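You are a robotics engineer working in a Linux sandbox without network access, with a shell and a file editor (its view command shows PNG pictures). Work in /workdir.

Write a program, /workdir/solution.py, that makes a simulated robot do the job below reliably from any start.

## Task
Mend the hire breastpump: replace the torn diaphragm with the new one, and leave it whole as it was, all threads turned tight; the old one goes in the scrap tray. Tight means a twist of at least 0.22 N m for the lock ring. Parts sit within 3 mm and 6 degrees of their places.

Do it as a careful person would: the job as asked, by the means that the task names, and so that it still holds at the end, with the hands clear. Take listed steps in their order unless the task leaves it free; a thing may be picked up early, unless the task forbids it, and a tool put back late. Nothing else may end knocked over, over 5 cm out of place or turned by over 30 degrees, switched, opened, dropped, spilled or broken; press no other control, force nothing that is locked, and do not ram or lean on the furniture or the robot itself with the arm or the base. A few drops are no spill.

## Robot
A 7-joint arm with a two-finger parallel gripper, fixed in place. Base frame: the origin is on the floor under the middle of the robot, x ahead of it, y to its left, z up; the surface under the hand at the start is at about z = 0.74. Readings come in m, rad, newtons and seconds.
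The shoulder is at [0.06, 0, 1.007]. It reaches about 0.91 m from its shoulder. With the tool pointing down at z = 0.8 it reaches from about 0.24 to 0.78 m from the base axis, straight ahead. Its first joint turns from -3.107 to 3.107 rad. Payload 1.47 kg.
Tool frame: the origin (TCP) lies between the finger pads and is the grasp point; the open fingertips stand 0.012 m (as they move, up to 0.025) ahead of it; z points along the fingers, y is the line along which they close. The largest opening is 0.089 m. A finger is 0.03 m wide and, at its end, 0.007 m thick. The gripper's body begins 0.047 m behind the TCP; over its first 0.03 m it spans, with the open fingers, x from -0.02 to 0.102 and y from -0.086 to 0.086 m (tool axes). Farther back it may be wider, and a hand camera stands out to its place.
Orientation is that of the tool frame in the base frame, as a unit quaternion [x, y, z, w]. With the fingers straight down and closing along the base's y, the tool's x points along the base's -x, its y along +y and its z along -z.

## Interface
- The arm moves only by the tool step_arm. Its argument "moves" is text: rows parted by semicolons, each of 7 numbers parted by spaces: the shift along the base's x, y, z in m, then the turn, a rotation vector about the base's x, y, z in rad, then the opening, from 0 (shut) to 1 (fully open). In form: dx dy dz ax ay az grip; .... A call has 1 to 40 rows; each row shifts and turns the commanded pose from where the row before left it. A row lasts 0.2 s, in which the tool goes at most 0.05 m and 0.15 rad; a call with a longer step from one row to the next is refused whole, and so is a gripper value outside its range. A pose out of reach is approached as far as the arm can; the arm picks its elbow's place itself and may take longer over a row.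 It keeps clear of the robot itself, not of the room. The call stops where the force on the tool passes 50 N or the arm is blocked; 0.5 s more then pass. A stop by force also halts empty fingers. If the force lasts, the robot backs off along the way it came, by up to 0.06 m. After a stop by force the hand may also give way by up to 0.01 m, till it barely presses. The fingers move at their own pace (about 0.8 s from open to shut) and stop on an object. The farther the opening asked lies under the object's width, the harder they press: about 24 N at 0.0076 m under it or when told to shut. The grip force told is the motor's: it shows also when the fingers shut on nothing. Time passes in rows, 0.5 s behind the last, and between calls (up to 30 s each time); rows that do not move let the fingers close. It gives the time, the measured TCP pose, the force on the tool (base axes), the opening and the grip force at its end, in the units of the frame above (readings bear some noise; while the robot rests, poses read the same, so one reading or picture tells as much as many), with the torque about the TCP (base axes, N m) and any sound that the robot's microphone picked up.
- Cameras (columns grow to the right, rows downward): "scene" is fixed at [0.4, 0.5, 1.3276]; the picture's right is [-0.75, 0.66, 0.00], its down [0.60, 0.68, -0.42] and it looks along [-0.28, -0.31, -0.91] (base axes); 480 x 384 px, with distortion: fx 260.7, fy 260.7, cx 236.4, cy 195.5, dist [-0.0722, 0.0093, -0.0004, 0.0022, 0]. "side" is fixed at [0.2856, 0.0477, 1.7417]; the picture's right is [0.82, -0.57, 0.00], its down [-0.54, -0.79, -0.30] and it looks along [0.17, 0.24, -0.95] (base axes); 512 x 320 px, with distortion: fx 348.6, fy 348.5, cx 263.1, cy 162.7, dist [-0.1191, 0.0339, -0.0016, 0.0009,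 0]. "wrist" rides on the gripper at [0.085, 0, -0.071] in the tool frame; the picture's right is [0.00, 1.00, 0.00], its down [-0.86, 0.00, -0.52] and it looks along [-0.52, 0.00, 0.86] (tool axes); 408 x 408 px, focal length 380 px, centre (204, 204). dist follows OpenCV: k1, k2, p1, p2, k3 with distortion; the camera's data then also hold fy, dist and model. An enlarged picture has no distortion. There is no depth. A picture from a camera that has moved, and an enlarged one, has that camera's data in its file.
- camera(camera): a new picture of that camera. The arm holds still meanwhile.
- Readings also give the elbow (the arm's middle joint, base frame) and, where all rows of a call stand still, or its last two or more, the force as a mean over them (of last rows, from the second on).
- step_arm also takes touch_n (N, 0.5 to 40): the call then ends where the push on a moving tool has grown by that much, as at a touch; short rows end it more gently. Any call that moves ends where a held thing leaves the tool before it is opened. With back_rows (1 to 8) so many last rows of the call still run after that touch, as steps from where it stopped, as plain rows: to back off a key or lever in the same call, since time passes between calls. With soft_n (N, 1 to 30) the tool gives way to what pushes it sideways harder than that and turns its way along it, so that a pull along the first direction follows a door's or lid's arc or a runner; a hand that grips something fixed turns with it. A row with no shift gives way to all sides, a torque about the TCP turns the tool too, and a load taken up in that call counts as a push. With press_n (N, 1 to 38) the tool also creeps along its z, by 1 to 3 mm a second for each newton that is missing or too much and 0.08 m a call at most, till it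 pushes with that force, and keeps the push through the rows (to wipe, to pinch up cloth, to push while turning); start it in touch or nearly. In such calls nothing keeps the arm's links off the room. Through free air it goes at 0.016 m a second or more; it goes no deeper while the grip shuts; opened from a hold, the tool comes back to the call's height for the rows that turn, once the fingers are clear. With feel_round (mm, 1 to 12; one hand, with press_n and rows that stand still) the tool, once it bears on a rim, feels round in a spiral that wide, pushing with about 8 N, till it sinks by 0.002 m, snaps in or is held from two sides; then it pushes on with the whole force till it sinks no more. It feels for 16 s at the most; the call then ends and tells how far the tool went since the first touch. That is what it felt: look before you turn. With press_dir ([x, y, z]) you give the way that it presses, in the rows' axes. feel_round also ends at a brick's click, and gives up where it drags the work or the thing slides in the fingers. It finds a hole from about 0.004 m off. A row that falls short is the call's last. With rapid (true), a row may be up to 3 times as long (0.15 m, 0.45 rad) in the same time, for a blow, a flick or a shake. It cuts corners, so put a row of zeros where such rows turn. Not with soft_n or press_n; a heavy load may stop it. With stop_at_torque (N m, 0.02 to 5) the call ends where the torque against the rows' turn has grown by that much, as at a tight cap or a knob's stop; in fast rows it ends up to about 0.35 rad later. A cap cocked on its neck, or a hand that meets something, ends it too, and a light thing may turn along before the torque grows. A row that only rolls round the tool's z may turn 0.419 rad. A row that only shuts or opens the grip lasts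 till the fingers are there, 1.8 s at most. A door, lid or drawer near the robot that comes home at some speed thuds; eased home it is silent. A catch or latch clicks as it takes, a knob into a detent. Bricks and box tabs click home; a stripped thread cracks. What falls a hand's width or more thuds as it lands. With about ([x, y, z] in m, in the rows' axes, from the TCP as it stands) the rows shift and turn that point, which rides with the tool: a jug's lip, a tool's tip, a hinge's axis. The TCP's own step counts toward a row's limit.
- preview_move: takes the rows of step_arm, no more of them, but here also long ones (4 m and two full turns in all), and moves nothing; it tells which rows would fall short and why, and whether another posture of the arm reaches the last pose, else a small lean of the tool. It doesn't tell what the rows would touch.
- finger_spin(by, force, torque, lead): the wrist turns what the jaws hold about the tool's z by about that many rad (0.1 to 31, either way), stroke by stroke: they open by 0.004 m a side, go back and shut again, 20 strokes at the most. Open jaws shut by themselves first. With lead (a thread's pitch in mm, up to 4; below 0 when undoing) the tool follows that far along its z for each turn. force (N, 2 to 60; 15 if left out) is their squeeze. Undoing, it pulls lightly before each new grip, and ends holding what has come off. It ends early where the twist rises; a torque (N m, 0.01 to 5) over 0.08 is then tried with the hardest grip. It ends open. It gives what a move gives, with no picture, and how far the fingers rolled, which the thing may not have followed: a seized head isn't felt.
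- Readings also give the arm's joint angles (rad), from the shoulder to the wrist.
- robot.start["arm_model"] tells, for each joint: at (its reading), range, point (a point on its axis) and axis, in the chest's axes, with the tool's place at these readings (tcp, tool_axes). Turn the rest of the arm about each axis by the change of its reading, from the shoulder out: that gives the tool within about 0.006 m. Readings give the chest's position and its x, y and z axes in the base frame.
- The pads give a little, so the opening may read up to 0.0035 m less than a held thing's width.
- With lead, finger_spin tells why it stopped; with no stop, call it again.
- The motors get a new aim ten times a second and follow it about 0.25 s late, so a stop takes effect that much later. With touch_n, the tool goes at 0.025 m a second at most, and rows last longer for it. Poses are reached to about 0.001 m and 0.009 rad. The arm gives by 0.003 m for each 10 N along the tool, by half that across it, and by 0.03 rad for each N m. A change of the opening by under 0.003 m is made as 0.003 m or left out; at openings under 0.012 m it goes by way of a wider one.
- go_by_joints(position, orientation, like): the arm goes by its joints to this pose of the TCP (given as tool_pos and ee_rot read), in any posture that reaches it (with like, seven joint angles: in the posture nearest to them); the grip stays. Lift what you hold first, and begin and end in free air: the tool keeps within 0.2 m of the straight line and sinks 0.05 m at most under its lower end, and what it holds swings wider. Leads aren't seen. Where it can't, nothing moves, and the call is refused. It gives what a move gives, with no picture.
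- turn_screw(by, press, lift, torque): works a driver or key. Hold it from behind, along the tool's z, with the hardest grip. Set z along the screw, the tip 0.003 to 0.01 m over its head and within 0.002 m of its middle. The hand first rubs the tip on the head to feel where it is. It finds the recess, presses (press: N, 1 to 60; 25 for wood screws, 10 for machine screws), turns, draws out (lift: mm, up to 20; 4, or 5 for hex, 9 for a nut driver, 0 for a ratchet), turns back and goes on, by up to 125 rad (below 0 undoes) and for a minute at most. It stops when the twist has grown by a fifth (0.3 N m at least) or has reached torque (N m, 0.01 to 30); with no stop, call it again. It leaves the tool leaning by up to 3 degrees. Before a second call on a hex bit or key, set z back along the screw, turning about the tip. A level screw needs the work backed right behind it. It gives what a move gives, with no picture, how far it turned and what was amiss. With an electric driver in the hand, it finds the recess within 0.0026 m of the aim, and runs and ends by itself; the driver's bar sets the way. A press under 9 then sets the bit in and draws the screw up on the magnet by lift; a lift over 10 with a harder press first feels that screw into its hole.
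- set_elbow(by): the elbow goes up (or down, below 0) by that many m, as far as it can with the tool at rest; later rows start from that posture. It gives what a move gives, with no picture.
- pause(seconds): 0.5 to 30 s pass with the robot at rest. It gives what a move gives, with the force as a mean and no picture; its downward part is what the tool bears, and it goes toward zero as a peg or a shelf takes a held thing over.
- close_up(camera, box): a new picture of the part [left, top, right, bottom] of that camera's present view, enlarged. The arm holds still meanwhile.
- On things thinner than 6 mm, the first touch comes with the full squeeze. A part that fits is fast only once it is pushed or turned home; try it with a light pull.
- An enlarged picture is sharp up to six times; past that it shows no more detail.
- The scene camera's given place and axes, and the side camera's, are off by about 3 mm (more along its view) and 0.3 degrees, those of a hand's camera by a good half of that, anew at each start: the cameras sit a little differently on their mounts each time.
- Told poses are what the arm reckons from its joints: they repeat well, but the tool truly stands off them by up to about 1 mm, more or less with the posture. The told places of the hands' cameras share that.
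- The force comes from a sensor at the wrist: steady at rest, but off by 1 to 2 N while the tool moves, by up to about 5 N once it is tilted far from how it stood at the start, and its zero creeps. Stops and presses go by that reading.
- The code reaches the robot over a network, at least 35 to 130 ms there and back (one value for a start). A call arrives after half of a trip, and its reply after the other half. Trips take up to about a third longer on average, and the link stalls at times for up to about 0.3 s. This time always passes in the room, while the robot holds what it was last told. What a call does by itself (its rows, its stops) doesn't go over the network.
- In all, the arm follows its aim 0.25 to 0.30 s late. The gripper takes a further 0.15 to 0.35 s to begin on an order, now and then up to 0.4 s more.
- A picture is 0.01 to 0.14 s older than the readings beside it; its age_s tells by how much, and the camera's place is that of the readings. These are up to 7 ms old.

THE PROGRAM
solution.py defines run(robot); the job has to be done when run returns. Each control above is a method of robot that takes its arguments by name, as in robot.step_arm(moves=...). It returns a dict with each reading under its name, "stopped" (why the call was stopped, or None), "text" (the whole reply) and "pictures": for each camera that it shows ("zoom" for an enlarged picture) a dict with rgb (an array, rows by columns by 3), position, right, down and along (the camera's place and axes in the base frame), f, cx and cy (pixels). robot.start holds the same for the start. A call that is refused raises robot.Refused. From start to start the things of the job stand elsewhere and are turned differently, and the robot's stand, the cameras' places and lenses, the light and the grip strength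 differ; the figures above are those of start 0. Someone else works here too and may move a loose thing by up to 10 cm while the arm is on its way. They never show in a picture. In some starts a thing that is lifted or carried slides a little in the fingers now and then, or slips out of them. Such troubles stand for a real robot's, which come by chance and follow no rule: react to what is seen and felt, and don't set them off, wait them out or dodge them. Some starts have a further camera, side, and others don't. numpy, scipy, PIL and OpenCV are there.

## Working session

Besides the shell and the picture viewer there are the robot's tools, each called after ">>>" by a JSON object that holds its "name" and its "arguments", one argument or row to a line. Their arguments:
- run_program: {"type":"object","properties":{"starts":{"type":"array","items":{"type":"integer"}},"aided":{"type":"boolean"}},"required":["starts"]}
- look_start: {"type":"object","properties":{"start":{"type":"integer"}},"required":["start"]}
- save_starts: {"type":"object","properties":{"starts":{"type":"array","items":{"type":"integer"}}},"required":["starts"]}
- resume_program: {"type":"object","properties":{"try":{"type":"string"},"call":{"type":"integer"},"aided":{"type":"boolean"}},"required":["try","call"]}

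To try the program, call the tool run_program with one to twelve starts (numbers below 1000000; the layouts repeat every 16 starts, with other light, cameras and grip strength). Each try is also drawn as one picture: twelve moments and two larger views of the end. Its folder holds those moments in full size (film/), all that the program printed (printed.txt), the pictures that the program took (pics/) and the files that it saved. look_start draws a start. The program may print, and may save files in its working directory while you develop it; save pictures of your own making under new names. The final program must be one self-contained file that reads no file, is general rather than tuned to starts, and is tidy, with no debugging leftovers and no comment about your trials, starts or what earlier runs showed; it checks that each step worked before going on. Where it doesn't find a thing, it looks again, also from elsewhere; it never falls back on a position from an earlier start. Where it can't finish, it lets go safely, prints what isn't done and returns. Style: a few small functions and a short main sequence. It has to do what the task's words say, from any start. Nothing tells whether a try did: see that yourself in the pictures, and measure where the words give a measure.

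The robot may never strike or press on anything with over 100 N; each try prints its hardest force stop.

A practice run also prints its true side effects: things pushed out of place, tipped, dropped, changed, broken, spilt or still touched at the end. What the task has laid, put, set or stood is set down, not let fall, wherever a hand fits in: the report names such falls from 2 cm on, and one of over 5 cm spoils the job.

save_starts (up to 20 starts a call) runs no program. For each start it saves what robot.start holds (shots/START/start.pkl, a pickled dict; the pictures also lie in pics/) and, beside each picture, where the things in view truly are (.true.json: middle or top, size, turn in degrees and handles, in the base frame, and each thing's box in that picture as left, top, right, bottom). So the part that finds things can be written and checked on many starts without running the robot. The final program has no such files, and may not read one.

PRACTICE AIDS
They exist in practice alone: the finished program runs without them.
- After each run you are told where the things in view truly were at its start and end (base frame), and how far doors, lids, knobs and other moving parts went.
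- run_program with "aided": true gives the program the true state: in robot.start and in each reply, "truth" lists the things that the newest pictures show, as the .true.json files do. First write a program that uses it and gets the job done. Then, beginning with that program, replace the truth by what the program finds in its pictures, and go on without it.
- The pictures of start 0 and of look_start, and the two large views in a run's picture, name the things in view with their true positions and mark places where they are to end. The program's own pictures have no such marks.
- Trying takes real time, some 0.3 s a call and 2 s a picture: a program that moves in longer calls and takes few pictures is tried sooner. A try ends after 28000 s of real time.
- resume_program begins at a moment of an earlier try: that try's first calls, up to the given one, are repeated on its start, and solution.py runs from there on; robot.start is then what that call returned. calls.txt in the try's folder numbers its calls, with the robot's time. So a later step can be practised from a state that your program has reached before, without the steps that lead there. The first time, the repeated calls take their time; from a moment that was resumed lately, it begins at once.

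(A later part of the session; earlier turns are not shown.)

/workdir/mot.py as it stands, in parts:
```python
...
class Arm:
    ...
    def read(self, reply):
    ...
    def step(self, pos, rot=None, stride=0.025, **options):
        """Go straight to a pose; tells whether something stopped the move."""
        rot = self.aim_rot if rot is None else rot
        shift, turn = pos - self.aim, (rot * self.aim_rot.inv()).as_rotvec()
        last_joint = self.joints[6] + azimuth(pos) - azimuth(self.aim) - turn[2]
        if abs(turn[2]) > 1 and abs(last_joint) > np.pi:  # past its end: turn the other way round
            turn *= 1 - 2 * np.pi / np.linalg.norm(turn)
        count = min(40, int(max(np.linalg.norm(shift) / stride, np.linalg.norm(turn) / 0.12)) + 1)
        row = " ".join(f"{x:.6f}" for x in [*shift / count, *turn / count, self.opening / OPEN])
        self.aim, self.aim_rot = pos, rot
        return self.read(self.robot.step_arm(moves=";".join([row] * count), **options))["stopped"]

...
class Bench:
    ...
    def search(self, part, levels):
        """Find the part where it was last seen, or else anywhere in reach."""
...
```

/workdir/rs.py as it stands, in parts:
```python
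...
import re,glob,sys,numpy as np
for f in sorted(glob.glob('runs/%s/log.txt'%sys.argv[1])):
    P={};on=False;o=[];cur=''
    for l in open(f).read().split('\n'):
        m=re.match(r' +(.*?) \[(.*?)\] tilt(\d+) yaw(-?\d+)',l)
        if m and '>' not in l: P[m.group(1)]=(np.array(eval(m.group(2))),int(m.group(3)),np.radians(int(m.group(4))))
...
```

>>> {"name": "run_program", "arguments": {
  "starts": [109,10,98,115],
  "aided": true
}}

```text
start 109: the program ran to its end; ended at 884 s after 256 calls; force stops 0; side effects: none; picture: runs/065_start109/film.png
truly, at the start (base frame, m): hire breastpump middle [0.448, 0.42, 0.782], turned -26.0 degrees; new diaphragm middle [0.318, 0.564, 0.754], turned -171.0 degrees; pump dome middle [0.454, 0.43, 0.843], turned -26.0 degrees; lock ring middle [0.454, 0.43, 0.824], turned -26.0 degrees; torn diaphragm middle [0.454, 0.43, 0.827], turned -26.0 degrees; scrap top [0.714, 0.276, 0.744], turned -45.0 degrees
truly, at the end (base frame, m): hire breastpump middle [0.449, 0.42, 0.782], turned -26.0 degrees; new diaphragm middle [0.318, 0.564, 0.754], turned -171.0 degrees; pump dome middle [0.454, 0.43, 0.843], turned -36.0 degrees; lock ring middle [0.455, 0.43, 0.824], turned 93.0 degrees; torn diaphragm middle [0.454, 0.431, 0.827], turned -30.0 degrees; scrap top [0.714, 0.276, 0.744], turned -45.0 degrees; leaflet middle [0.63, 0.623, 0.873], turned -43.0 degrees; scrap tray middle [0.714, 0.276, 0.754], turned -45.0 degrees
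e5.0:5 pecks True z22 t0; e2.0:2 pecks True z22 t0; e4.0:4 pecks True z22 t0; e3.0:2 pecks True z22 t0; e7.0:7 pecks True z22 t0;

start 10: the program ran to its end; ended at 653 s after 256 calls; force stops 1, the hardest at 50 N; side effects: hp ring is still touched; picture: runs/065_start10/film.png
truly, at the start (base frame, m): hire breastpump middle [0.478, 0.221, 0.782], turned -21.0 degrees; new diaphragm middle [0.343, 0.395, 0.754], turned -33.0 degrees; pump dome middle [0.482, 0.233, 0.843], turned -21.0 degrees; lock ring middle [0.482, 0.233, 0.824], turned -21.0 degrees; torn diaphragm middle [0.482, 0.233, 0.827], turned -21.0 degrees; scrap top [0.75, 0.17, 0.744], turned -45.0 degrees; scrap tray middle [0.75, 0.17, 0.754], turned -45.0 degrees
truly, at the end (base frame, m): hire breastpump middle [0.479, 0.223, 0.782], turned -21.0 degrees; new diaphragm middle [0.343, 0.395, 0.754], turned -33.0 degrees; pump dome middle [0.491, 0.236, 0.844], turned -3.0 degrees; lock ring middle [0.375, 0.427, 0.819], turned -70.0 degrees; torn diaphragm middle [0.483, 0.234, 0.828], turned -14.0 degrees; scrap top [0.75, 0.17, 0.744], turned -45.0 degrees; leaflet middle [0.603, 0.535, 0.873], turned -42.0 degrees
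e5.0:3 pecks True z22 t0; e2.0:1 pecks True z22 t0; e4.0:25 pecks False z30 t0; e4.0:0 pecks False z12 t4; e4.0:0 pecks False z8 t0; e4.0:0 pecks False z10 t0; the lock ring doesn't go into its place

start 98: the program ran to its end; ended at 1013 s after 375 calls; force stops 0; side effects: hp dome on the floor; hp ring is still touched; picture: runs/065_start98/film.png
truly, at the start (base frame, m): hire breastpump middle [0.438, 0.241, 0.782], turned -17.0 degrees; new diaphragm middle [0.186, 0.479, 0.754], turned -67.0 degrees; pump dome middle [0.442, 0.252, 0.843], turned -17.0 degrees; lock ring middle [0.442, 0.253, 0.824], turned -17.0 degrees; torn diaphragm middle [0.442, 0.252, 0.827], turned -17.0 degrees; scrap top [0.714, 0.205, 0.744], turned -45.0 degrees; scrap tray middle [0.714, 0.205, 0.754], turned -45.0 degrees
truly, at the end (base frame, m): hire breastpump middle [0.432, 0.243, 0.782], turned -17.0 degrees; new diaphragm middle [0.186, 0.479, 0.754], turned -67.0 degrees; pump dome middle [0.295, -0.023, 0.016], turned 161.0 degrees; lock ring middle [0.192, 0.514, 0.82], turned 41.0 degrees; torn diaphragm middle [0.436, 0.254, 0.828], turned -17.0 degrees; scrap top [0.714, 0.205, 0.744], turned -45.0 degrees
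e5.0:5 pecks True z22 t0; e2.0:0 pecks True z24 t0; e4.0:3 pecks True z22 t0; e3.0:2 pecks True z22 t0; e7.0:25 pecks False z28 t2; e7.0:0 pecks False z8 t2; e7.0:0 pecks False z10 t2; e7.0:0 pecks False z12 t2; the lock ring doesn't go into its place

start 115: the program ran to its end; ended at 965 s after 268 calls; force stops 0; side effects: none; picture: runs/065_start115/film.png
truly, at the start (base frame, m): hire breastpump middle [0.345, 0.097, 0.782], turned -80.0 degrees; new diaphragm middle [0.532, 0.05, 0.754], turned -98.0 degrees; pump dome middle [0.357, 0.099, 0.843], turned -80.0 degrees; lock ring middle [0.357, 0.099, 0.824], turned -80.0 degrees; torn diaphragm middle [0.357, 0.099, 0.827], turned -80.0 degrees; scrap top [0.55, -0.31, 0.744], turned -90.0 degrees; leaflet middle [0.687, -0.005, 0.873], turned -89.0 degrees; scrap tray middle [0.55, -0.31, 0.754], turned -90.0 degrees
truly, at the end (base frame, m): hire breastpump middle [0.342, 0.097, 0.782], turned -80.0 degrees; new diaphragm middle [0.532, 0.05, 0.754], turned -98.0 degrees; pump dome middle [0.354, 0.1, 0.843], turned -73.0 degrees; lock ring middle [0.354, 0.099, 0.824], turned 157.0 degrees; torn diaphragm middle [0.353, 0.099, 0.827], turned -79.0 degrees; scrap top [0.55, -0.31, 0.744], turned -90.0 degrees; leaflet middle [0.687, -0.005, 0.873], turned -89.0 degrees
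e5.0:6 pecks True z24 t4; e2.0:4 pecks True z22 t0; e4.0:4 pecks True z22 t0; e3.0:2 pecks True z22 t0; e7.0:7 pecks True z22 t0;
```

```bash
cd /workdir && cat > pk.py <<'E'
# pk.py RUN index : pecks of one 'lower dome', positions relative to the neck
import re,sys,numpy as np
P={};k=-1;on=False;q=0
for l in open('runs/%s/log.txt'%sys.argv[1]).read().split('\n'):
    m=re.match(r' +(.*?) \[(.*?)\] tilt(\d+) yaw(-?\d+)',l)
    if m and '>' not in l: P[m.group(1)]=(np.array(eval(m.group(2))),int(m.group(3)),np.radians(int(m.group(4))))
    if l.startswith('##'):
        k+='lower dome' in l; on='lower dome' in l and k==int(sys.argv[2])
    elif on and 'step_arm' in l:
        q=0 if 'touch_n' in l else q+1
        if 'limit' in l: print('LIMIT')
        F=re.search(r'F(\[.*?\])(T\[.*?\])?',l)
        if q==1:
            p,_,y=P['hire breastpump']; n=np.r_[p[:2]+0.012*np.array([-np.sin(y),np.cos(y)]),0]
            d='new diaphragm' if P['new diaphragm'][0][2]>.8 else 'torn diaphragm'
            print(l.split()[0],*['%d,%d,%d/%d'%(*np.round((P[x][0]-n)*1000-[0,0,z]),P[x][1]) for x,z in(('lock ring',830),('pump dome',843.5),(d,827.5))],F.group(0).replace(' ','').replace('0.','.'),end=' ')
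        if q==2: print('up',eval(F.group(1))[2])
E
python3 pk.py 065_start10 2 | head -16; echo; python3 pk.py 065_start98 4 | head -25
```

```text
119 1,1,41/1 0,0,0/0 0,0,0/0 F[-.1,.2,-.2] 121 1,-3,14/1 0,0,0/0 0,0,0/0 F[-1.3,.5,5.1]T[.05,.1,.02] up -0.2
125 0,-2,13/1 0,0,0/0 0,0,0/0 F[-1.9,.1,6.4]T[.1,.12,.03] up 0.0
129 0,-2,13/1 0,-1,0/0 0,0,0/0 F[-.7,-.2,4.2]T[.03,.05,.02] up -0.1
133 0,-1,13/1 1,0,0/1 0,0,0/0 F[-.1,.0,2.3]T[-.08,.0,-.01] up -0.5
137 1,-1,11/1 2,-1,0/1 0,0,0/0 F[-.2,-.9,5.3]T[-.02,-.06,-.03] up -0.2
141 1,-1,11/1 3,0,0/1 0,0,0/0 F[-.1,.4,1.0] up 0.0
145 1,-1,8/2 2,0,0/0 0,0,0/0 F[.3,.2,.0] up -0.3
149 0,-1,5/1 1,-1,0/1 0,0,0/0 F[.4,-.4,3.2]T[-.03,.0,-.01] up -0.2
153 0,0,4/1 2,0,0/1 0,0,0/0 F[-1.5,-.8,.6] up -0.2
157 1,0,7/0 0,0,0/0 0,0,0/0 F[-1.7,-1.3,6.2]T[-.04,.21,.02] up -0.2
161 -1,0,7/0 -2,0,0/0 0,0,0/0 F[-1.2,-.7,4.1]T[-.02,.11,.03] up -0.2
165 -1,0,7/0 -3,0,0/0 0,0,0/0 F[.2,-.6,5.9]T[-.07,.18,.03] up -0.2
169 -2,0,7/0 -4,0,0/0 0,0,0/0 F[-.6,-1.0,6.2]T[-.05,.13,.04] up -0.3
173 -3,0,6/0 -5,0,0/0 0,0,0/0 F[-1.4,-1.0,4.0]T[-.01,.12,.03] up -0.3
177 -4,0,6/0 -6,0,0/0 0,0,0/0 F[-1.5,-.7,4.8]T[-.02,.08,.01] up -0.4
181 -5,1,6/0 -7,1,0/0 0,0,0/0 F[-2.3,-1.6,6.8]T[-.02,.21,.04] up 0.0

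201 -1,0,42/0 -2,0,0/0 -2,0,0/0 F[-.8,.0,.3] 203 2,-5,18/0 -2,0,0/0 -2,0,0/0 F[-2.7,.0,7.0]T[.12,-.02,.03] up 0.3
207 1,-5,17/0 -2,0,0/0 -2,0,0/0 F[-2.7,.3,6.3]T[.11,-.02,.04] up 0.2
211 1,-4,16/0 -1,-1,0/0 -2,0,0/0 F[-2.4,1.0,5.9]T[.11,-.02,.02] up 0.9
215 0,-3,14/0 -1,-1,0/0 -2,0,0/0 F[-2.6,1.1,6.0]T[.05,.0,.02] up 0.1
219 -1,-3,14/0 -1,-1,0/0 -2,0,0/0 F[-2.5,-1.3,7.4]T[.12,.0,.06] up 0.4
223 -2,-1,1/0 -1,-1,0/0 -2,0,0/0 F[-.6,2.6,3.8]T[.12,-.1,.01] up 0.3
227 -2,-2,1/0 -1,-1,0/0 -2,0,0/0 F[-1.2,.4,5.7]T[.07,-.08,.01] up 0.4
231 -2,-1,1/0 -2,-2,0/0 -2,0,0/0 F[-3.1,-1.6,8.0]T[.07,-.02,.01] up 0.7
235 -2,0,1/1 -2,-2,0/0 -3,-1,0/0 F[-3.2,-2.0,7.5]T[.08,-.06,.02] up 0.5
239 -2,0,2/0 -1,0,0/0 -2,0,0/0 F[-1.7,-2.8,4.5]T[-.1,-.04,.0] up 0.3
243 -2,0,0/0 -2,1,0/0 -3,1,0/0 F[-3.5,-2.6,9.4]T[-.09,-.06,.01] up 0.6
247 -3,1,1/0 -2,1,0/0 -2,1,0/0 F[-1.9,-.8,7.6]T[-.08,.07,.01] up 0.5
251 -3,0,1/1 -4,0,0/0 -3,1,0/0 F[-2.0,-.8,7.2]T[-.01,.11,.02] up 0.0
255 -3,1,1/3 -2,2,0/0 -3,1,0/0 F[-1.8,-.5,6.7]T[-.01,-.26,-.01] up 0.2
259 -3,1,1/2 -3,0,0/0 -4,0,0/0 F[-4.1,-2.1,8.2]T[-.02,-.21,.02] up -0.1
263 -2,1,4/2 -3,0,0/0 -4,1,0/0 F[-2.7,-1.6,7.1]T[-.01,.1,.03] up 0.0
267 -3,1,4/2 -4,1,0/0 -4,1,0/0 F[-3.1,-1.7,7.7]T[-.02,.11,.04] up -0.2
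271 -4,1,3/2 -5,1,0/0 -4,1,0/0 F[-3.1,-1.0,7.7]T[-.09,.08,.03] up 0.2
275 -5,0,3/2 -6,0,0/0 -4,1,0/0 F[-3.3,-1.9,8.4]T[-.01,.0,.05] up 0.2
279 -5,1,3/2 -6,0,0/1 -4,0,0/0 F[-1.5,-2.2,7.8]T[.04,-.17,.01] up 0.2
283 -5,1,3/2 -6,1,0/0 -4,1,0/0 F[-3.2,-1.7,8.1]T[-.02,.01,.04] up 0.0
287 -5,1,3/2 -7,1,0/1 -4,1,0/0 F[-1.2,-1.6,7.0]T[-.03,-.17,.02] up 0.0
291 -5,1,3/2 -6,0,0/1 -4,1,0/0 F[-1.2,-1.7,7.1]T[.05,-.1,.04] up 0.2
295 -5,1,3/2 -7,1,0/1 -4,1,0/0 F[-.7,-1.8,7.1]T[.0,-.14,.03] up 0.2
299 -5,1,3/2 -7,1,0/1 -4,1,0/0 F[1.5,-1.5,6.7]T[-.03,-.12,.03] up 0.3
```

```bash
cd /workdir && cat mk && wc -l vis.py mot.py
```

```text
#!/bin/bash
# mk [extra.py] : dev build ; mk final : clean build
if [ "$1" = final ]; then cat vis.py mot.py > solution.py; else cat vis.py mot.py $1 spy.py trc.py > solution.py; fi; python3 -c "import solution"
  297 vis.py
  506 mot.py
  803 total
```

```bash
cd /workdir && cat mot.py
```

```text
# ---------------------------------------------------------------- moving

class Failed(Exception):
    """The job can't go on."""


class Dropped(Exception):
    """The part is no longer between the fingers."""


def azimuth(place):
    return np.arctan2(place[1] - SHOULDER[1], place[0] - SHOULDER[0])


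def outward(angle, radius, z):
    return at(SHOULDER[:2] + radius * np.array([np.cos(angle), np.sin(angle)]), z)


def lean_for(place):
    """The least outward lean of the fingers that keeps the wrist within easy reach."""
    leans = np.arange(0, 0.9, 0.02)
    out = apart(place, SHOULDER) - 0.247 * np.sin(leans) - 0.076 * np.cos(leans)
    up = CARRY_HEIGHT - SHOULDER[2] + 0.247 * np.cos(leans) - 0.076 * np.sin(leans)
    return leans[np.argmin(np.maximum(np.hypot(out, up), 0.63))]


def attitude(place, lean=0.0, roll=0.0, aside=0.0):
    """The tool over a place. It leans away from the robot, or by an angle `aside` of that, and
    with no roll its camera is on the side that it leans to."""
    return Rotation.from_euler("ZYZ", [azimuth(place) + aside, -lean, np.pi - roll]) * FINGERS_DOWN


class Arm:
    """The robot's controls, with its latest readings and the pose it was last told."""

    def __init__(self, robot):
        self.robot = robot
        self.opening = OPEN
        self.holding = False
        self.camera_shift = np.zeros(3)
        self.read(robot.start)
        self.aim, self.aim_rot = self.pos, self.rot

    def read(self, reply):
        self.pos, self.rot = np.array(reply["tool_pos"]), Rotation.from_quat(reply["ee_rot"])
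        self.width, self.joints = reply["gripper_width"], reply["joint angles"]
        self.force, self.torque = np.array(reply["contact_force"]), np.array(reply["wrist_torque"])
        if reply["stopped"] or "out of reach" in reply["text"]:
            self.aim, self.aim_rot = self.pos, self.rot
        if self.holding and ("left the tool" in reply["text"] or self.width < self.opening + 0.003):
            self.holding = False
            raise Dropped
        return reply

    def step(self, pos, rot=None, stride=0.025, **options):
        """Go straight to a pose; tells whether something stopped the move."""
        rot = self.aim_rot if rot is None else rot
        shift, turn = pos - self.aim, (rot * self.aim_rot.inv()).as_rotvec()
        last_joint = self.joints[6] + azimuth(pos) - azimuth(self.aim) - turn[2]
        if abs(turn[2]) > 1 and abs(last_joint) > np.pi:  # past its end: turn the other way round
            turn *= 1 - 2 * np.pi / np.linalg.norm(turn)
        count = min(40, int(max(np.linalg.norm(shift) / stride, np.linalg.norm(turn) / 0.12)) + 1)
        row = " ".join(f"{x:.6f}" for x in [*shift / count, *turn / count, self.opening / OPEN])
        self.aim, self.aim_rot = pos, rot
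        return self.read(self.robot.step_arm(moves=";".join([row] * count), **options))["stopped"]

    def go(self, pos, rot=None, stride=0.025):
        """A move through free air, which has to arrive. Contacts shift the pose that the robot
        counts its rows from, so this is reckoned anew from where it ends."""
        rot = self.aim_rot if rot is None else rot
        for _ in range(3):
            stopped = self.step(pos, rot, stride)
            if stopped:
                raise Failed(stopped)
            miss, twist = self.pos - pos, (self.rot * rot.inv()).as_rotvec()
            if np.linalg.norm(miss) < 0.002 and np.linalg.norm(twist) < 0.02:
                self.aim, self.aim_rot = pos + 0.3 * miss, Rotation.from_rotvec(0.3 * twist) * rot
                return
            self.aim, self.aim_rot = self.pos, self.rot
        if np.linalg.norm(miss) > 0.01:
            raise Failed(f"the arm doesn't reach {pos.round(2)}")

    def feel_down(self, z, stride=0.0025):
        """Sink towards a height until something is touched; tells how far above it the tool ends."""
        self.step(at(self.aim, z), stride=stride, touch_n=4)
        return self.pos[2] - z

    def feel_in(self):
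        """Ease the held part off the rim that it bears on, and into the hole."""
        self.step(self.aim, press_n=8, press_dir=[0, 0, -1], feel_round=4)
        self.aim = self.pos
        self.step(self.aim + 0.002 * UP)

    def feel_over(self, z):
        """Lower the held ring onto its thread, where the tool is at this height. Where it lands on
        a rim, a light push shows on which side, and it is shifted that way. Tells if it got there."""
        for _ in range(25):
            free = self.force[2]
            self.feel_down(z - 0.012, stride=0.001)
            if self.pos[2] < z + 0.0025:
                return self.pos[2] > z - 0.01
            self.step(self.aim - 0.0028 * UP)
            pushed = self.torque
            self.step(self.aim + 0.0058 * UP)
            if self.force[2] < free - 2.5:  # the thread has caught it
                return True
            side = np.cross(UP, pushed - self.torque)
            self.step(self.aim + 0.001 * side / max(np.linalg.norm(side), 0.02))
        return False

    def rise(self, z):
        if self.aim[2] < z - 0.002:
            self.go(at(self.aim, z), stride=0.012)

    def swing(self, pos, rot, roll):
        """Go by the joints, into the posture that has the elbow straight up."""
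        try:
            self.read(self.robot.go_by_joints(
                position=pos.tolist(), orientation=rot.as_quat().tolist(),
                like=[azimuth(pos), 0, 0, 1.9, 0, 1.2, roll]))
            self.aim, self.aim_rot = pos, rot
        except self.robot.Refused:
            self.step(pos, rot)

    def travel(self, pos, rot):
        """Go to a pose over the tops of the things on the table."""
        if apart(pos, self.aim) > 0.05:
            self.rise(CARRY_HEIGHT)
            if abs(self.joints[2]) > 1.3:
                self.rise(CARRY_HEIGHT + 0.05)
                self.swing(self.aim, self.aim_rot, self.joints[6])
            if pos[2] < CARRY_HEIGHT:
                self.go(at(pos, CARRY_HEIGHT), rot)
        self.go(pos, rot)

    def set_fingers(self, opening):
        self.opening, self.holding = min(opening, OPEN), False
        self.step(self.aim)

    def grip(self, width):
        """Squeeze a thing of this width; tells whether one is between the fingers."""
        self.set_fingers(width - 0.009)
        self.holding = abs(self.width - width) < 0.004
        return self.holding

    def spin(self, by, torque, lead):
        reply = self.read(self.robot.finger_spin(by=by, force=30, torque=torque, lead=lead))
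        self.aim, self.aim_rot = self.pos, self.rot
        return reply["stopped"] or ""

    def view(self):
        picture = self.robot.camera(camera="wrist")["pictures"]["wrist"]
        return View(picture, self.rot.apply(self.camera_shift),
                    finger_corners(self.pos, self.rot, self.width))

    def view_close(self, place, rot):
        """A near view of a place, past whatever the fingers hold."""
        self.travel(place + 0.015 * UP - rot.apply([0.03, 0, 0.08]), rot)
        return self.view()

    def view_from_above(self, place):
        """A wide view, with the camera looking straight down. The arm swings there in short arcs."""
        start, end = azimuth(self.aim), azimuth(place)
        if self.aim[2] < SURVEY_HEIGHT - 0.01:
            self.rise(CARRY_HEIGHT)
            self.step(outward(start, min(apart(self.aim, SHOULDER), 0.62), SURVEY_HEIGHT))
        radius = np.clip(apart(place, SHOULDER) - 0.04, 0.38, 0.72)
        for angle in np.linspace(start, end, int(abs(end - start) / 0.8) + 2)[1:]:
            pos = outward(angle, radius, SURVEY_HEIGHT)
            self.swing(pos, attitude(pos, lean=0.55), roll=0)
        return self.view()


# ---------------------------------------------------------------- finding

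class Bench:
    """Finds the things, and keeps where each was last seen and where the table is bare."""

    def __init__(self, arm):
        self.arm = arm
        self.places = {}
        self.wide_views = []
        self.taken = []

    def views_all_round(self):
        """New views from the fixed cameras, then from the hand, nearest places first."""
        robot, start = self.arm.robot, self.arm.pos
        for camera in sorted(set(robot.start["pictures"]) - {"wrist"}):
            yield View(robot.camera(camera=camera)["pictures"][camera], zoom=3)
        places = [outward(angle, radius, TABLE) for radius, count in ((0.45, 5), (0.75, 8))
                  for angle in np.linspace(-1.4, 1.4, count)]
        for place in sorted(places, key=lambda place: apart(place, start)):
            yield self.arm.view_from_above(place)

    def table_depth(self, points):
        """How far points lie within the area that was seen to be bare table."""
        cells = grid(self.places[NECK], 0.7, 0.01, TABLE)
        bare = np.any([bare_table(view, cells) for view in self.wide_views], axis=0)
        depth = ndimage.distance_transform_edt(bare) - ndimage.distance_transform_edt(~bare)
        index = np.moveaxis((points - cells[0, 0])[..., :2], -1, 0) / 0.01
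        return 0.01 * ndimage.map_coordinates(depth, index, order=1, mode="nearest")

    def has_footing(self, foot):
        """Whether something is under this foot: the table, the pump's top or its neck."""
        off = apart(foot, self.places[NECK])
        if foot[2] < PUMP_TOP:
            return off > 0.08 and self.table_depth(foot[None])[0] > -0.06
        return off < 0.02 if foot[2] > PUMP_TOP else 0.04 < off < 0.13

    def candidates(self, view, part, place, reach, levels):
        """The best few matches around a place that aren't other things; on the neck, where the
        parts look most alike, a match counts for less."""
        others = [foot for other, foot in self.places.items()
                  if other not in (part, TRAY) and foot[2] < PUMP_TOP]
        found = [seen for z in levels for seen in islice(matches(view, part, at(place, z), reach), 6)
                 if all(apart(seen.foot, other) > 0.04 for other in others)
                 and (TABLE not in levels or self.has_footing(seen.foot))]
        found.sort(key=lambda seen: 0.35 * (seen.foot[2] > PUMP_TOP) - seen.score)
        return [seen.foot for seen in found[:3]]

    def confirm(self, part, place, levels):
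        """Look for the part around a place, from above and then from near by."""
        self.wide_views.append(self.arm.view_from_above(place))
        for foot in self.candidates(self.wide_views[-1], part, place, 0.2, levels):
            seen = spot(self.arm.view_close(foot, self.approach(part, foot)), part, foot, 0.015)
            if seen:
                self.note(part, seen.foot)
                return True
        return False

    def note(self, part, foot):
        self.places[part] = foot
        if foot[2] > PUMP_TOP:
            self.places[NECK] = at(foot, PUMP_TOP)

    def search(self, part, levels):
        """Find the part where it was last seen, or else anywhere in reach."""
        if part in self.places and self.confirm(part, self.places[part], levels):
            return
        for view in self.views_all_round():
            self.wide_views.append(view)
            for foot in self.candidates(view, part, SHOULDER, 0.95, levels):
                if self.confirm(part, foot, levels):
                    return
        raise Failed(f"the {part.name} is nowhere to be seen")

    def measure(self, part, view):
        """Update the part's place from a near view; tells how far off it was."""
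        place = self.places[part]
        seen = spot(view, part, place, 0.05)
        if not seen:
            return np.inf
        self.note(part, seen.foot)
        return apart(seen.foot, place)

    def locate(self, part, lean=0.0):
        """Go and measure the part's place from near by, following it if it has been moved."""
        for _ in range(5):
            place = self.places[part]
            off = self.measure(part, self.arm.view_close(place, self.approach(part, place, lean)))
            if off < 0.015:
                return self.places[part]
            if off == np.inf:
                self.search(part, [place[2]])
        raise Failed(f"the {part.name} can't be made out")

    def ring_misfit(self):
        """The shift of the hand's camera that would make views of the ring from opposite sides
        agree with each other and with the height of a tight ring."""
        ring = self.locate(RING)
        rows, feet = [], []
        for roll in (-1.5, 1.5):
            view = self.arm.view_close(ring, attitude(ring, roll=roll))
            seen = spot(view, RING, ring, 0.012)
            if not seen:
                return np.full(3, np.inf)
            feet.append(refine(view, RING, seen.foot, UPRIGHT, np.eye(3)).foot - RING_TIGHT * UP)
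            rows.append(np.hstack([-self.arm.rot.as_matrix(), np.eye(3)[:, :2]]))
        return np.linalg.lstsq(np.vstack(rows), np.concatenate(feet), rcond=None)[0][:3]

    def room(self, points, part):
        """How far points of the table are from its edge and from every thing but this part."""
        room = [self.table_depth(points)] + [apart(points, place) - 0.03 for place in self.taken]
        room += [apart(points, place) - (0.13 if other is NECK else other.width / 2)
                 for other, place in self.places.items() if other is not part]
        return np.min(room, axis=0)

    def approach(self, part, place, lean=0.0):
        """The tool's attitude at a place that leaves most room for its fingers and camera."""
        needed = lean_for(place)
        if lean > needed + 0.4:  # leaning straight out, the wrist would be in line with the forearm
            return attitude(place, lean, aside=1.2)
        if needed or abs(lean) > 0.02 or place[2] > PUMP_TOP or part in (NECK, TRAY):
            return attitude(place, max(lean, needed) if needed else lean)
        side = part.width / 2 + 0.035
        rolls = np.linspace(-2.4, 2.4, 13)
        hand = [attitude(place, roll=roll).apply([(0, side, 0), (0, -side, 0), (0.09, 0, 0)])
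                for roll in rolls]
        lack = np.maximum(0.03 - self.room(place + hand, part), 0)
        return attitude(place, roll=rolls[np.argmin(lack ** 2 @ [1, 1, 0.3] + 2e-5 * abs(rolls))])

    def free_spot(self, part, lean):
        """Go to a place of the table that is seen to be bare, near the pump and in easy reach."""
        cells = grid(self.places[NECK], 0.5, 0.01, TABLE).reshape(-1, 3)
        way = apart(cells, self.places[NECK]) + 5 * np.maximum(abs(apart(cells, SHOULDER) - 0.48), 0.1)
        for _ in range(6):
            place = cells[np.argmin(way - 10 * np.minimum(self.room(cells, part), 0.08))]
            view = self.arm.view_close(place, self.approach(part, place, lean))
            if bare_table(view, grid(place, 0.035, 0.005, TABLE)).mean() > 0.9:
                return place
            self.taken.append(place)
        raise Failed(f"there is no room on the table for the {part.name}")


# ---------------------------------------------------------------- handling

# How a part sits in the fingers: its foot in the tool's frame, and the lean that holds it upright.
Hold = namedtuple("Hold", "foot lean")


def grasp(bench, part, lean=0.0):
    """Close the fingers on the part, after a last look that it is still there."""
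    arm = bench.arm
    for _ in range(5):
        arm.set_fingers(part.width + 0.024)
        foot = bench.locate(part, lean)
        rot = bench.approach(part, foot, lean)
        slope = rot.apply([1, 0, 0])[2]
        lowest_corner = [-HALF_FINGER * min(1, 2 * slope), 0, tip_ahead(part.width)]
        over_foot = part.grip * UP - rot.apply(lowest_corner)
        arm.go(foot + over_foot + 0.045 * UP, rot)
        arm.robot.pause(seconds=0.7)
        if bench.measure(part, arm.view()) > 0.003:
            continue
        foot = bench.places[part]
        arm.go(foot + over_foot + 0.025 * UP)
        if arm.feel_down(foot[2] + over_foot[2]) < 0.007 and arm.grip(part.width):
            return Hold(arm.rot.inv().apply(foot - arm.pos) * [1, 0, 1], np.arcsin(slope))
        arm.set_fingers(part.width + 0.024)
        arm.rise(CARRY_HEIGHT)
    raise Failed(f"the fingers get no hold of the {part.name}")


def unscrew(bench):
    if not any("come off" in bench.arm.spin(by=-22, torque=1.0, lead=-3) for _ in range(3)):
        raise Failed("the lock ring doesn't come off")


def left_in_neck(arm, flange, pos):
    """Lift the dome to `pos`; tells whether the torn diaphragm's near edge still lies low."""
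    arm.go(pos, stride=0.003)
    edge = flange + 0.0035 * UP + 0.0252 * SPOKES[SPOKES @ arm.rot.apply([1, 0, 0]) > 0.85]
    view = arm.view()
    return is_yellow(view.read(view.colours, edge[None])).mean() > 0.7


def peel(bench):
    """Lift the gripped dome off the torn diaphragm, which tends to cling to it. Drawn up at a
    slant, the diaphragm drags on the neck's wall and parts on that side; shifts across that
    slant then twist its other edge free. If they don't, the dome is gripped from another side."""
    arm, dome = bench.arm, bench.places[DOME]
    if 0.004 < apart(dome, bench.places.setdefault(TORN, at(dome, DIAPHRAGM_SEAT))) < 0.02:
        return  # a dome that lies askew after a slip has parted already
    seat = arm.pos
    for roll, way in zip((1.4, -0.9, 0.5, -1.4, 0.9) * 2, (1, -1) * 5):
        front, side = arm.aim_rot.apply([(1, 0, 0), (0, way, 0)])
        arm.step(seat + 0.007 * side, stride=0.002)
        arm.step(seat + 0.009 * side + 0.007 * UP, stride=0.0002)
        arm.step(seat + 0.009 * side + 0.014 * UP, stride=0.0005)
        for across in (0.009, -0.009):
            arm.step(seat + 0.005 * side + 0.014 * UP + across * front, stride=0.0015)
        if all(left_in_neck(arm, dome, seat + lift * UP) for lift in (0.022, 0.034)):
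            return
        if arm.feel_down(seat[2]) > 0.003:
            arm.feel_in()
        arm.set_fingers(DOME.width + 0.02)
        arm.go(seat, attitude(dome, roll=roll))
        if not arm.grip(DOME.width):
            raise Dropped
    raise Failed("the torn diaphragm sticks to the dome")


def check_ring_hold(arm, hold):
    """How the ring sits in the fingers, taken anew from a picture if it has slid."""
    upright = arm.rot * Rotation.from_rotvec([0, np.pi - hold.lean, 0])
    seen = spot_held(arm.view(), RING, arm.pos + arm.rot.apply(hold.foot), upright, arm.rot)
    foot, axis = arm.rot.inv().apply([seen.foot - arm.pos, seen.rot.apply(UP)])
    now = Hold(foot * [1, 0, 1], np.arcsin(axis[0]))
    slid = np.linalg.norm(now.foot - hold.foot) > 0.002 or abs(now.lean - hold.lean) > 0.07
    return now if slid and seen.score > RING.sure else hold


def lower(arm, base, z, leeway):
    """Feel the held part down onto its base; tells whether the tool ends near this height."""
    if base is DOME:
        return arm.feel_over(z)
    arm.feel_down(z - 0.012)
    if base is NECK and 0.003 < arm.pos[2] - z < 0.02:
        arm.feel_in()
    return abs(arm.pos[2] - z) < leeway


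def set_down(bench, part, hold, base, z):
    """Carry the held part to its base, or to a free spot of the table, and let go of it there."""
    arm = bench.arm
    for attempt in range(4):
        arm.rise(CARRY_HEIGHT)
        goal = at(bench.locate(base, hold.lean), z) if base else bench.free_spot(part, hold.lean)
        if part is RING:
            hold = check_ring_hold(arm, hold)
        rot = bench.approach(base or part, goal, hold.lean)
        pos = goal - rot.apply(hold.foot)
        arm.go(pos + 0.042 * UP, rot)
        # A wrong height means that the pump was moved or, if not, that the part has slid.
        if lower(arm, base, pos[2], 0.0035 if z > PUMP_TOP and not attempt else 0.011):
            arm.set_fingers(part.width + 0.02)
            bench.places[part] = goal
            arm.rise(arm.aim[2] + 0.045)
            return goal
    raise Failed(f"the {part.name} doesn't go into its place")


def move(bench, part, base=None, z=TABLE, within=np.inf, loosen=None):
    """Take a part to its base, or to a free spot of the table, and see that it stands there.
    `loosen` frees it where it sits on the pump."""
    arm = bench.arm
    for _ in range(8):
        try:
            hold = grasp(bench, part, lean_for(bench.places[base]) if base else 0.0)
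            if loosen and bench.places[part][2] > PUMP_TOP:
                loosen(bench)
            goal = set_down(bench, part, hold, base, z)
        except Dropped:
            levels = {TABLE, PUMP_TOP, max(z, bench.places[part][2])}
            bench.places[part] = at(arm.pos, TABLE)
            arm.set_fingers(OPEN)
            bench.search(part, levels)
            continue
        foot = bench.locate(part)
        if apart(foot, bench.locate(TRAY) if base is TRAY else goal) < within:
            return
    raise Failed(f"the {part.name} doesn't stay in its place")


def let_go(arm):
    """Put whatever is held down on what is below it, and take the hand away."""
    if arm.holding:
        arm.holding = False
        arm.feel_down(TABLE)
    arm.set_fingers(arm.width + 0.02)
    arm.step(at(arm.aim, max(arm.aim[2], CARRY_HEIGHT)), stride=0.012)


# ---------------------------------------------------------------- the job

def survey(bench):
    """Find the things, and set the hand's camera right on the ring."""
    bench.search(RING, [RING_TIGHT])
    for _ in range(3):
        misfit = bench.ring_misfit()
        if np.linalg.norm(misfit) < 0.008:
            bench.arm.camera_shift = misfit
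            break
    bench.places[DOME] = at(bench.places[RING], DOME_SEAT)
    bench.search(NEW, [TABLE])
    bench.search(TRAY, [TABLE])


def screw_on(bench):
    """Put the ring back and turn it until it is tight, and as low as it was."""
    arm = bench.arm
    for _ in range(3):
        move(bench, RING, DOME, RING_LOOSE, within=0.005, loosen=unscrew)
        grasp(bench, RING)
        arm.holding = False
        tight = any("rose to the torque" in arm.spin(by=25, torque=0.35, lead=3) for _ in range(3))
        arm.set_fingers(OPEN)
        arm.rise(CARRY_HEIGHT)
        bench.places[RING] = at(bench.places[RING], RING_TIGHT)
        if tight and np.linalg.norm(bench.ring_misfit()) < 0.002:
            return
    raise Failed("the lock ring doesn't go tight")


def run(robot):
    bench = Bench(Arm(robot))
    steps = [
        ("find the things", lambda: survey(bench)),
        ("take off the lock ring", lambda: move(bench, RING, loosen=unscrew)),
        ("take off the dome", lambda: move(bench, DOME, loosen=peel)),
        ("scrap the torn diaphragm", lambda: move(bench, TORN, TRAY, TRAY_FLOOR, within=0.03)),
        ("seat the new diaphragm", lambda: move(bench, NEW, NECK, DIAPHRAGM_SEAT, within=0.003)),
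        ("put the dome back", lambda: move(bench, DOME, NEW, DOME_SEAT, within=0.002)),
        ("screw the lock ring tight", lambda: screw_on(bench)),
    ]
    for number, (_, step) in enumerate(steps):
        try:
            step()
        except (Failed, robot.Refused) as trouble:
            print(f"Stopped: {trouble}. Not done:", ", ".join(name for name, _ in steps[number:]))
            let_go(bench.arm)
            return
    bench.arm.step(bench.arm.aim + 0.08 * UP)
    print("The pump is mended.")
```

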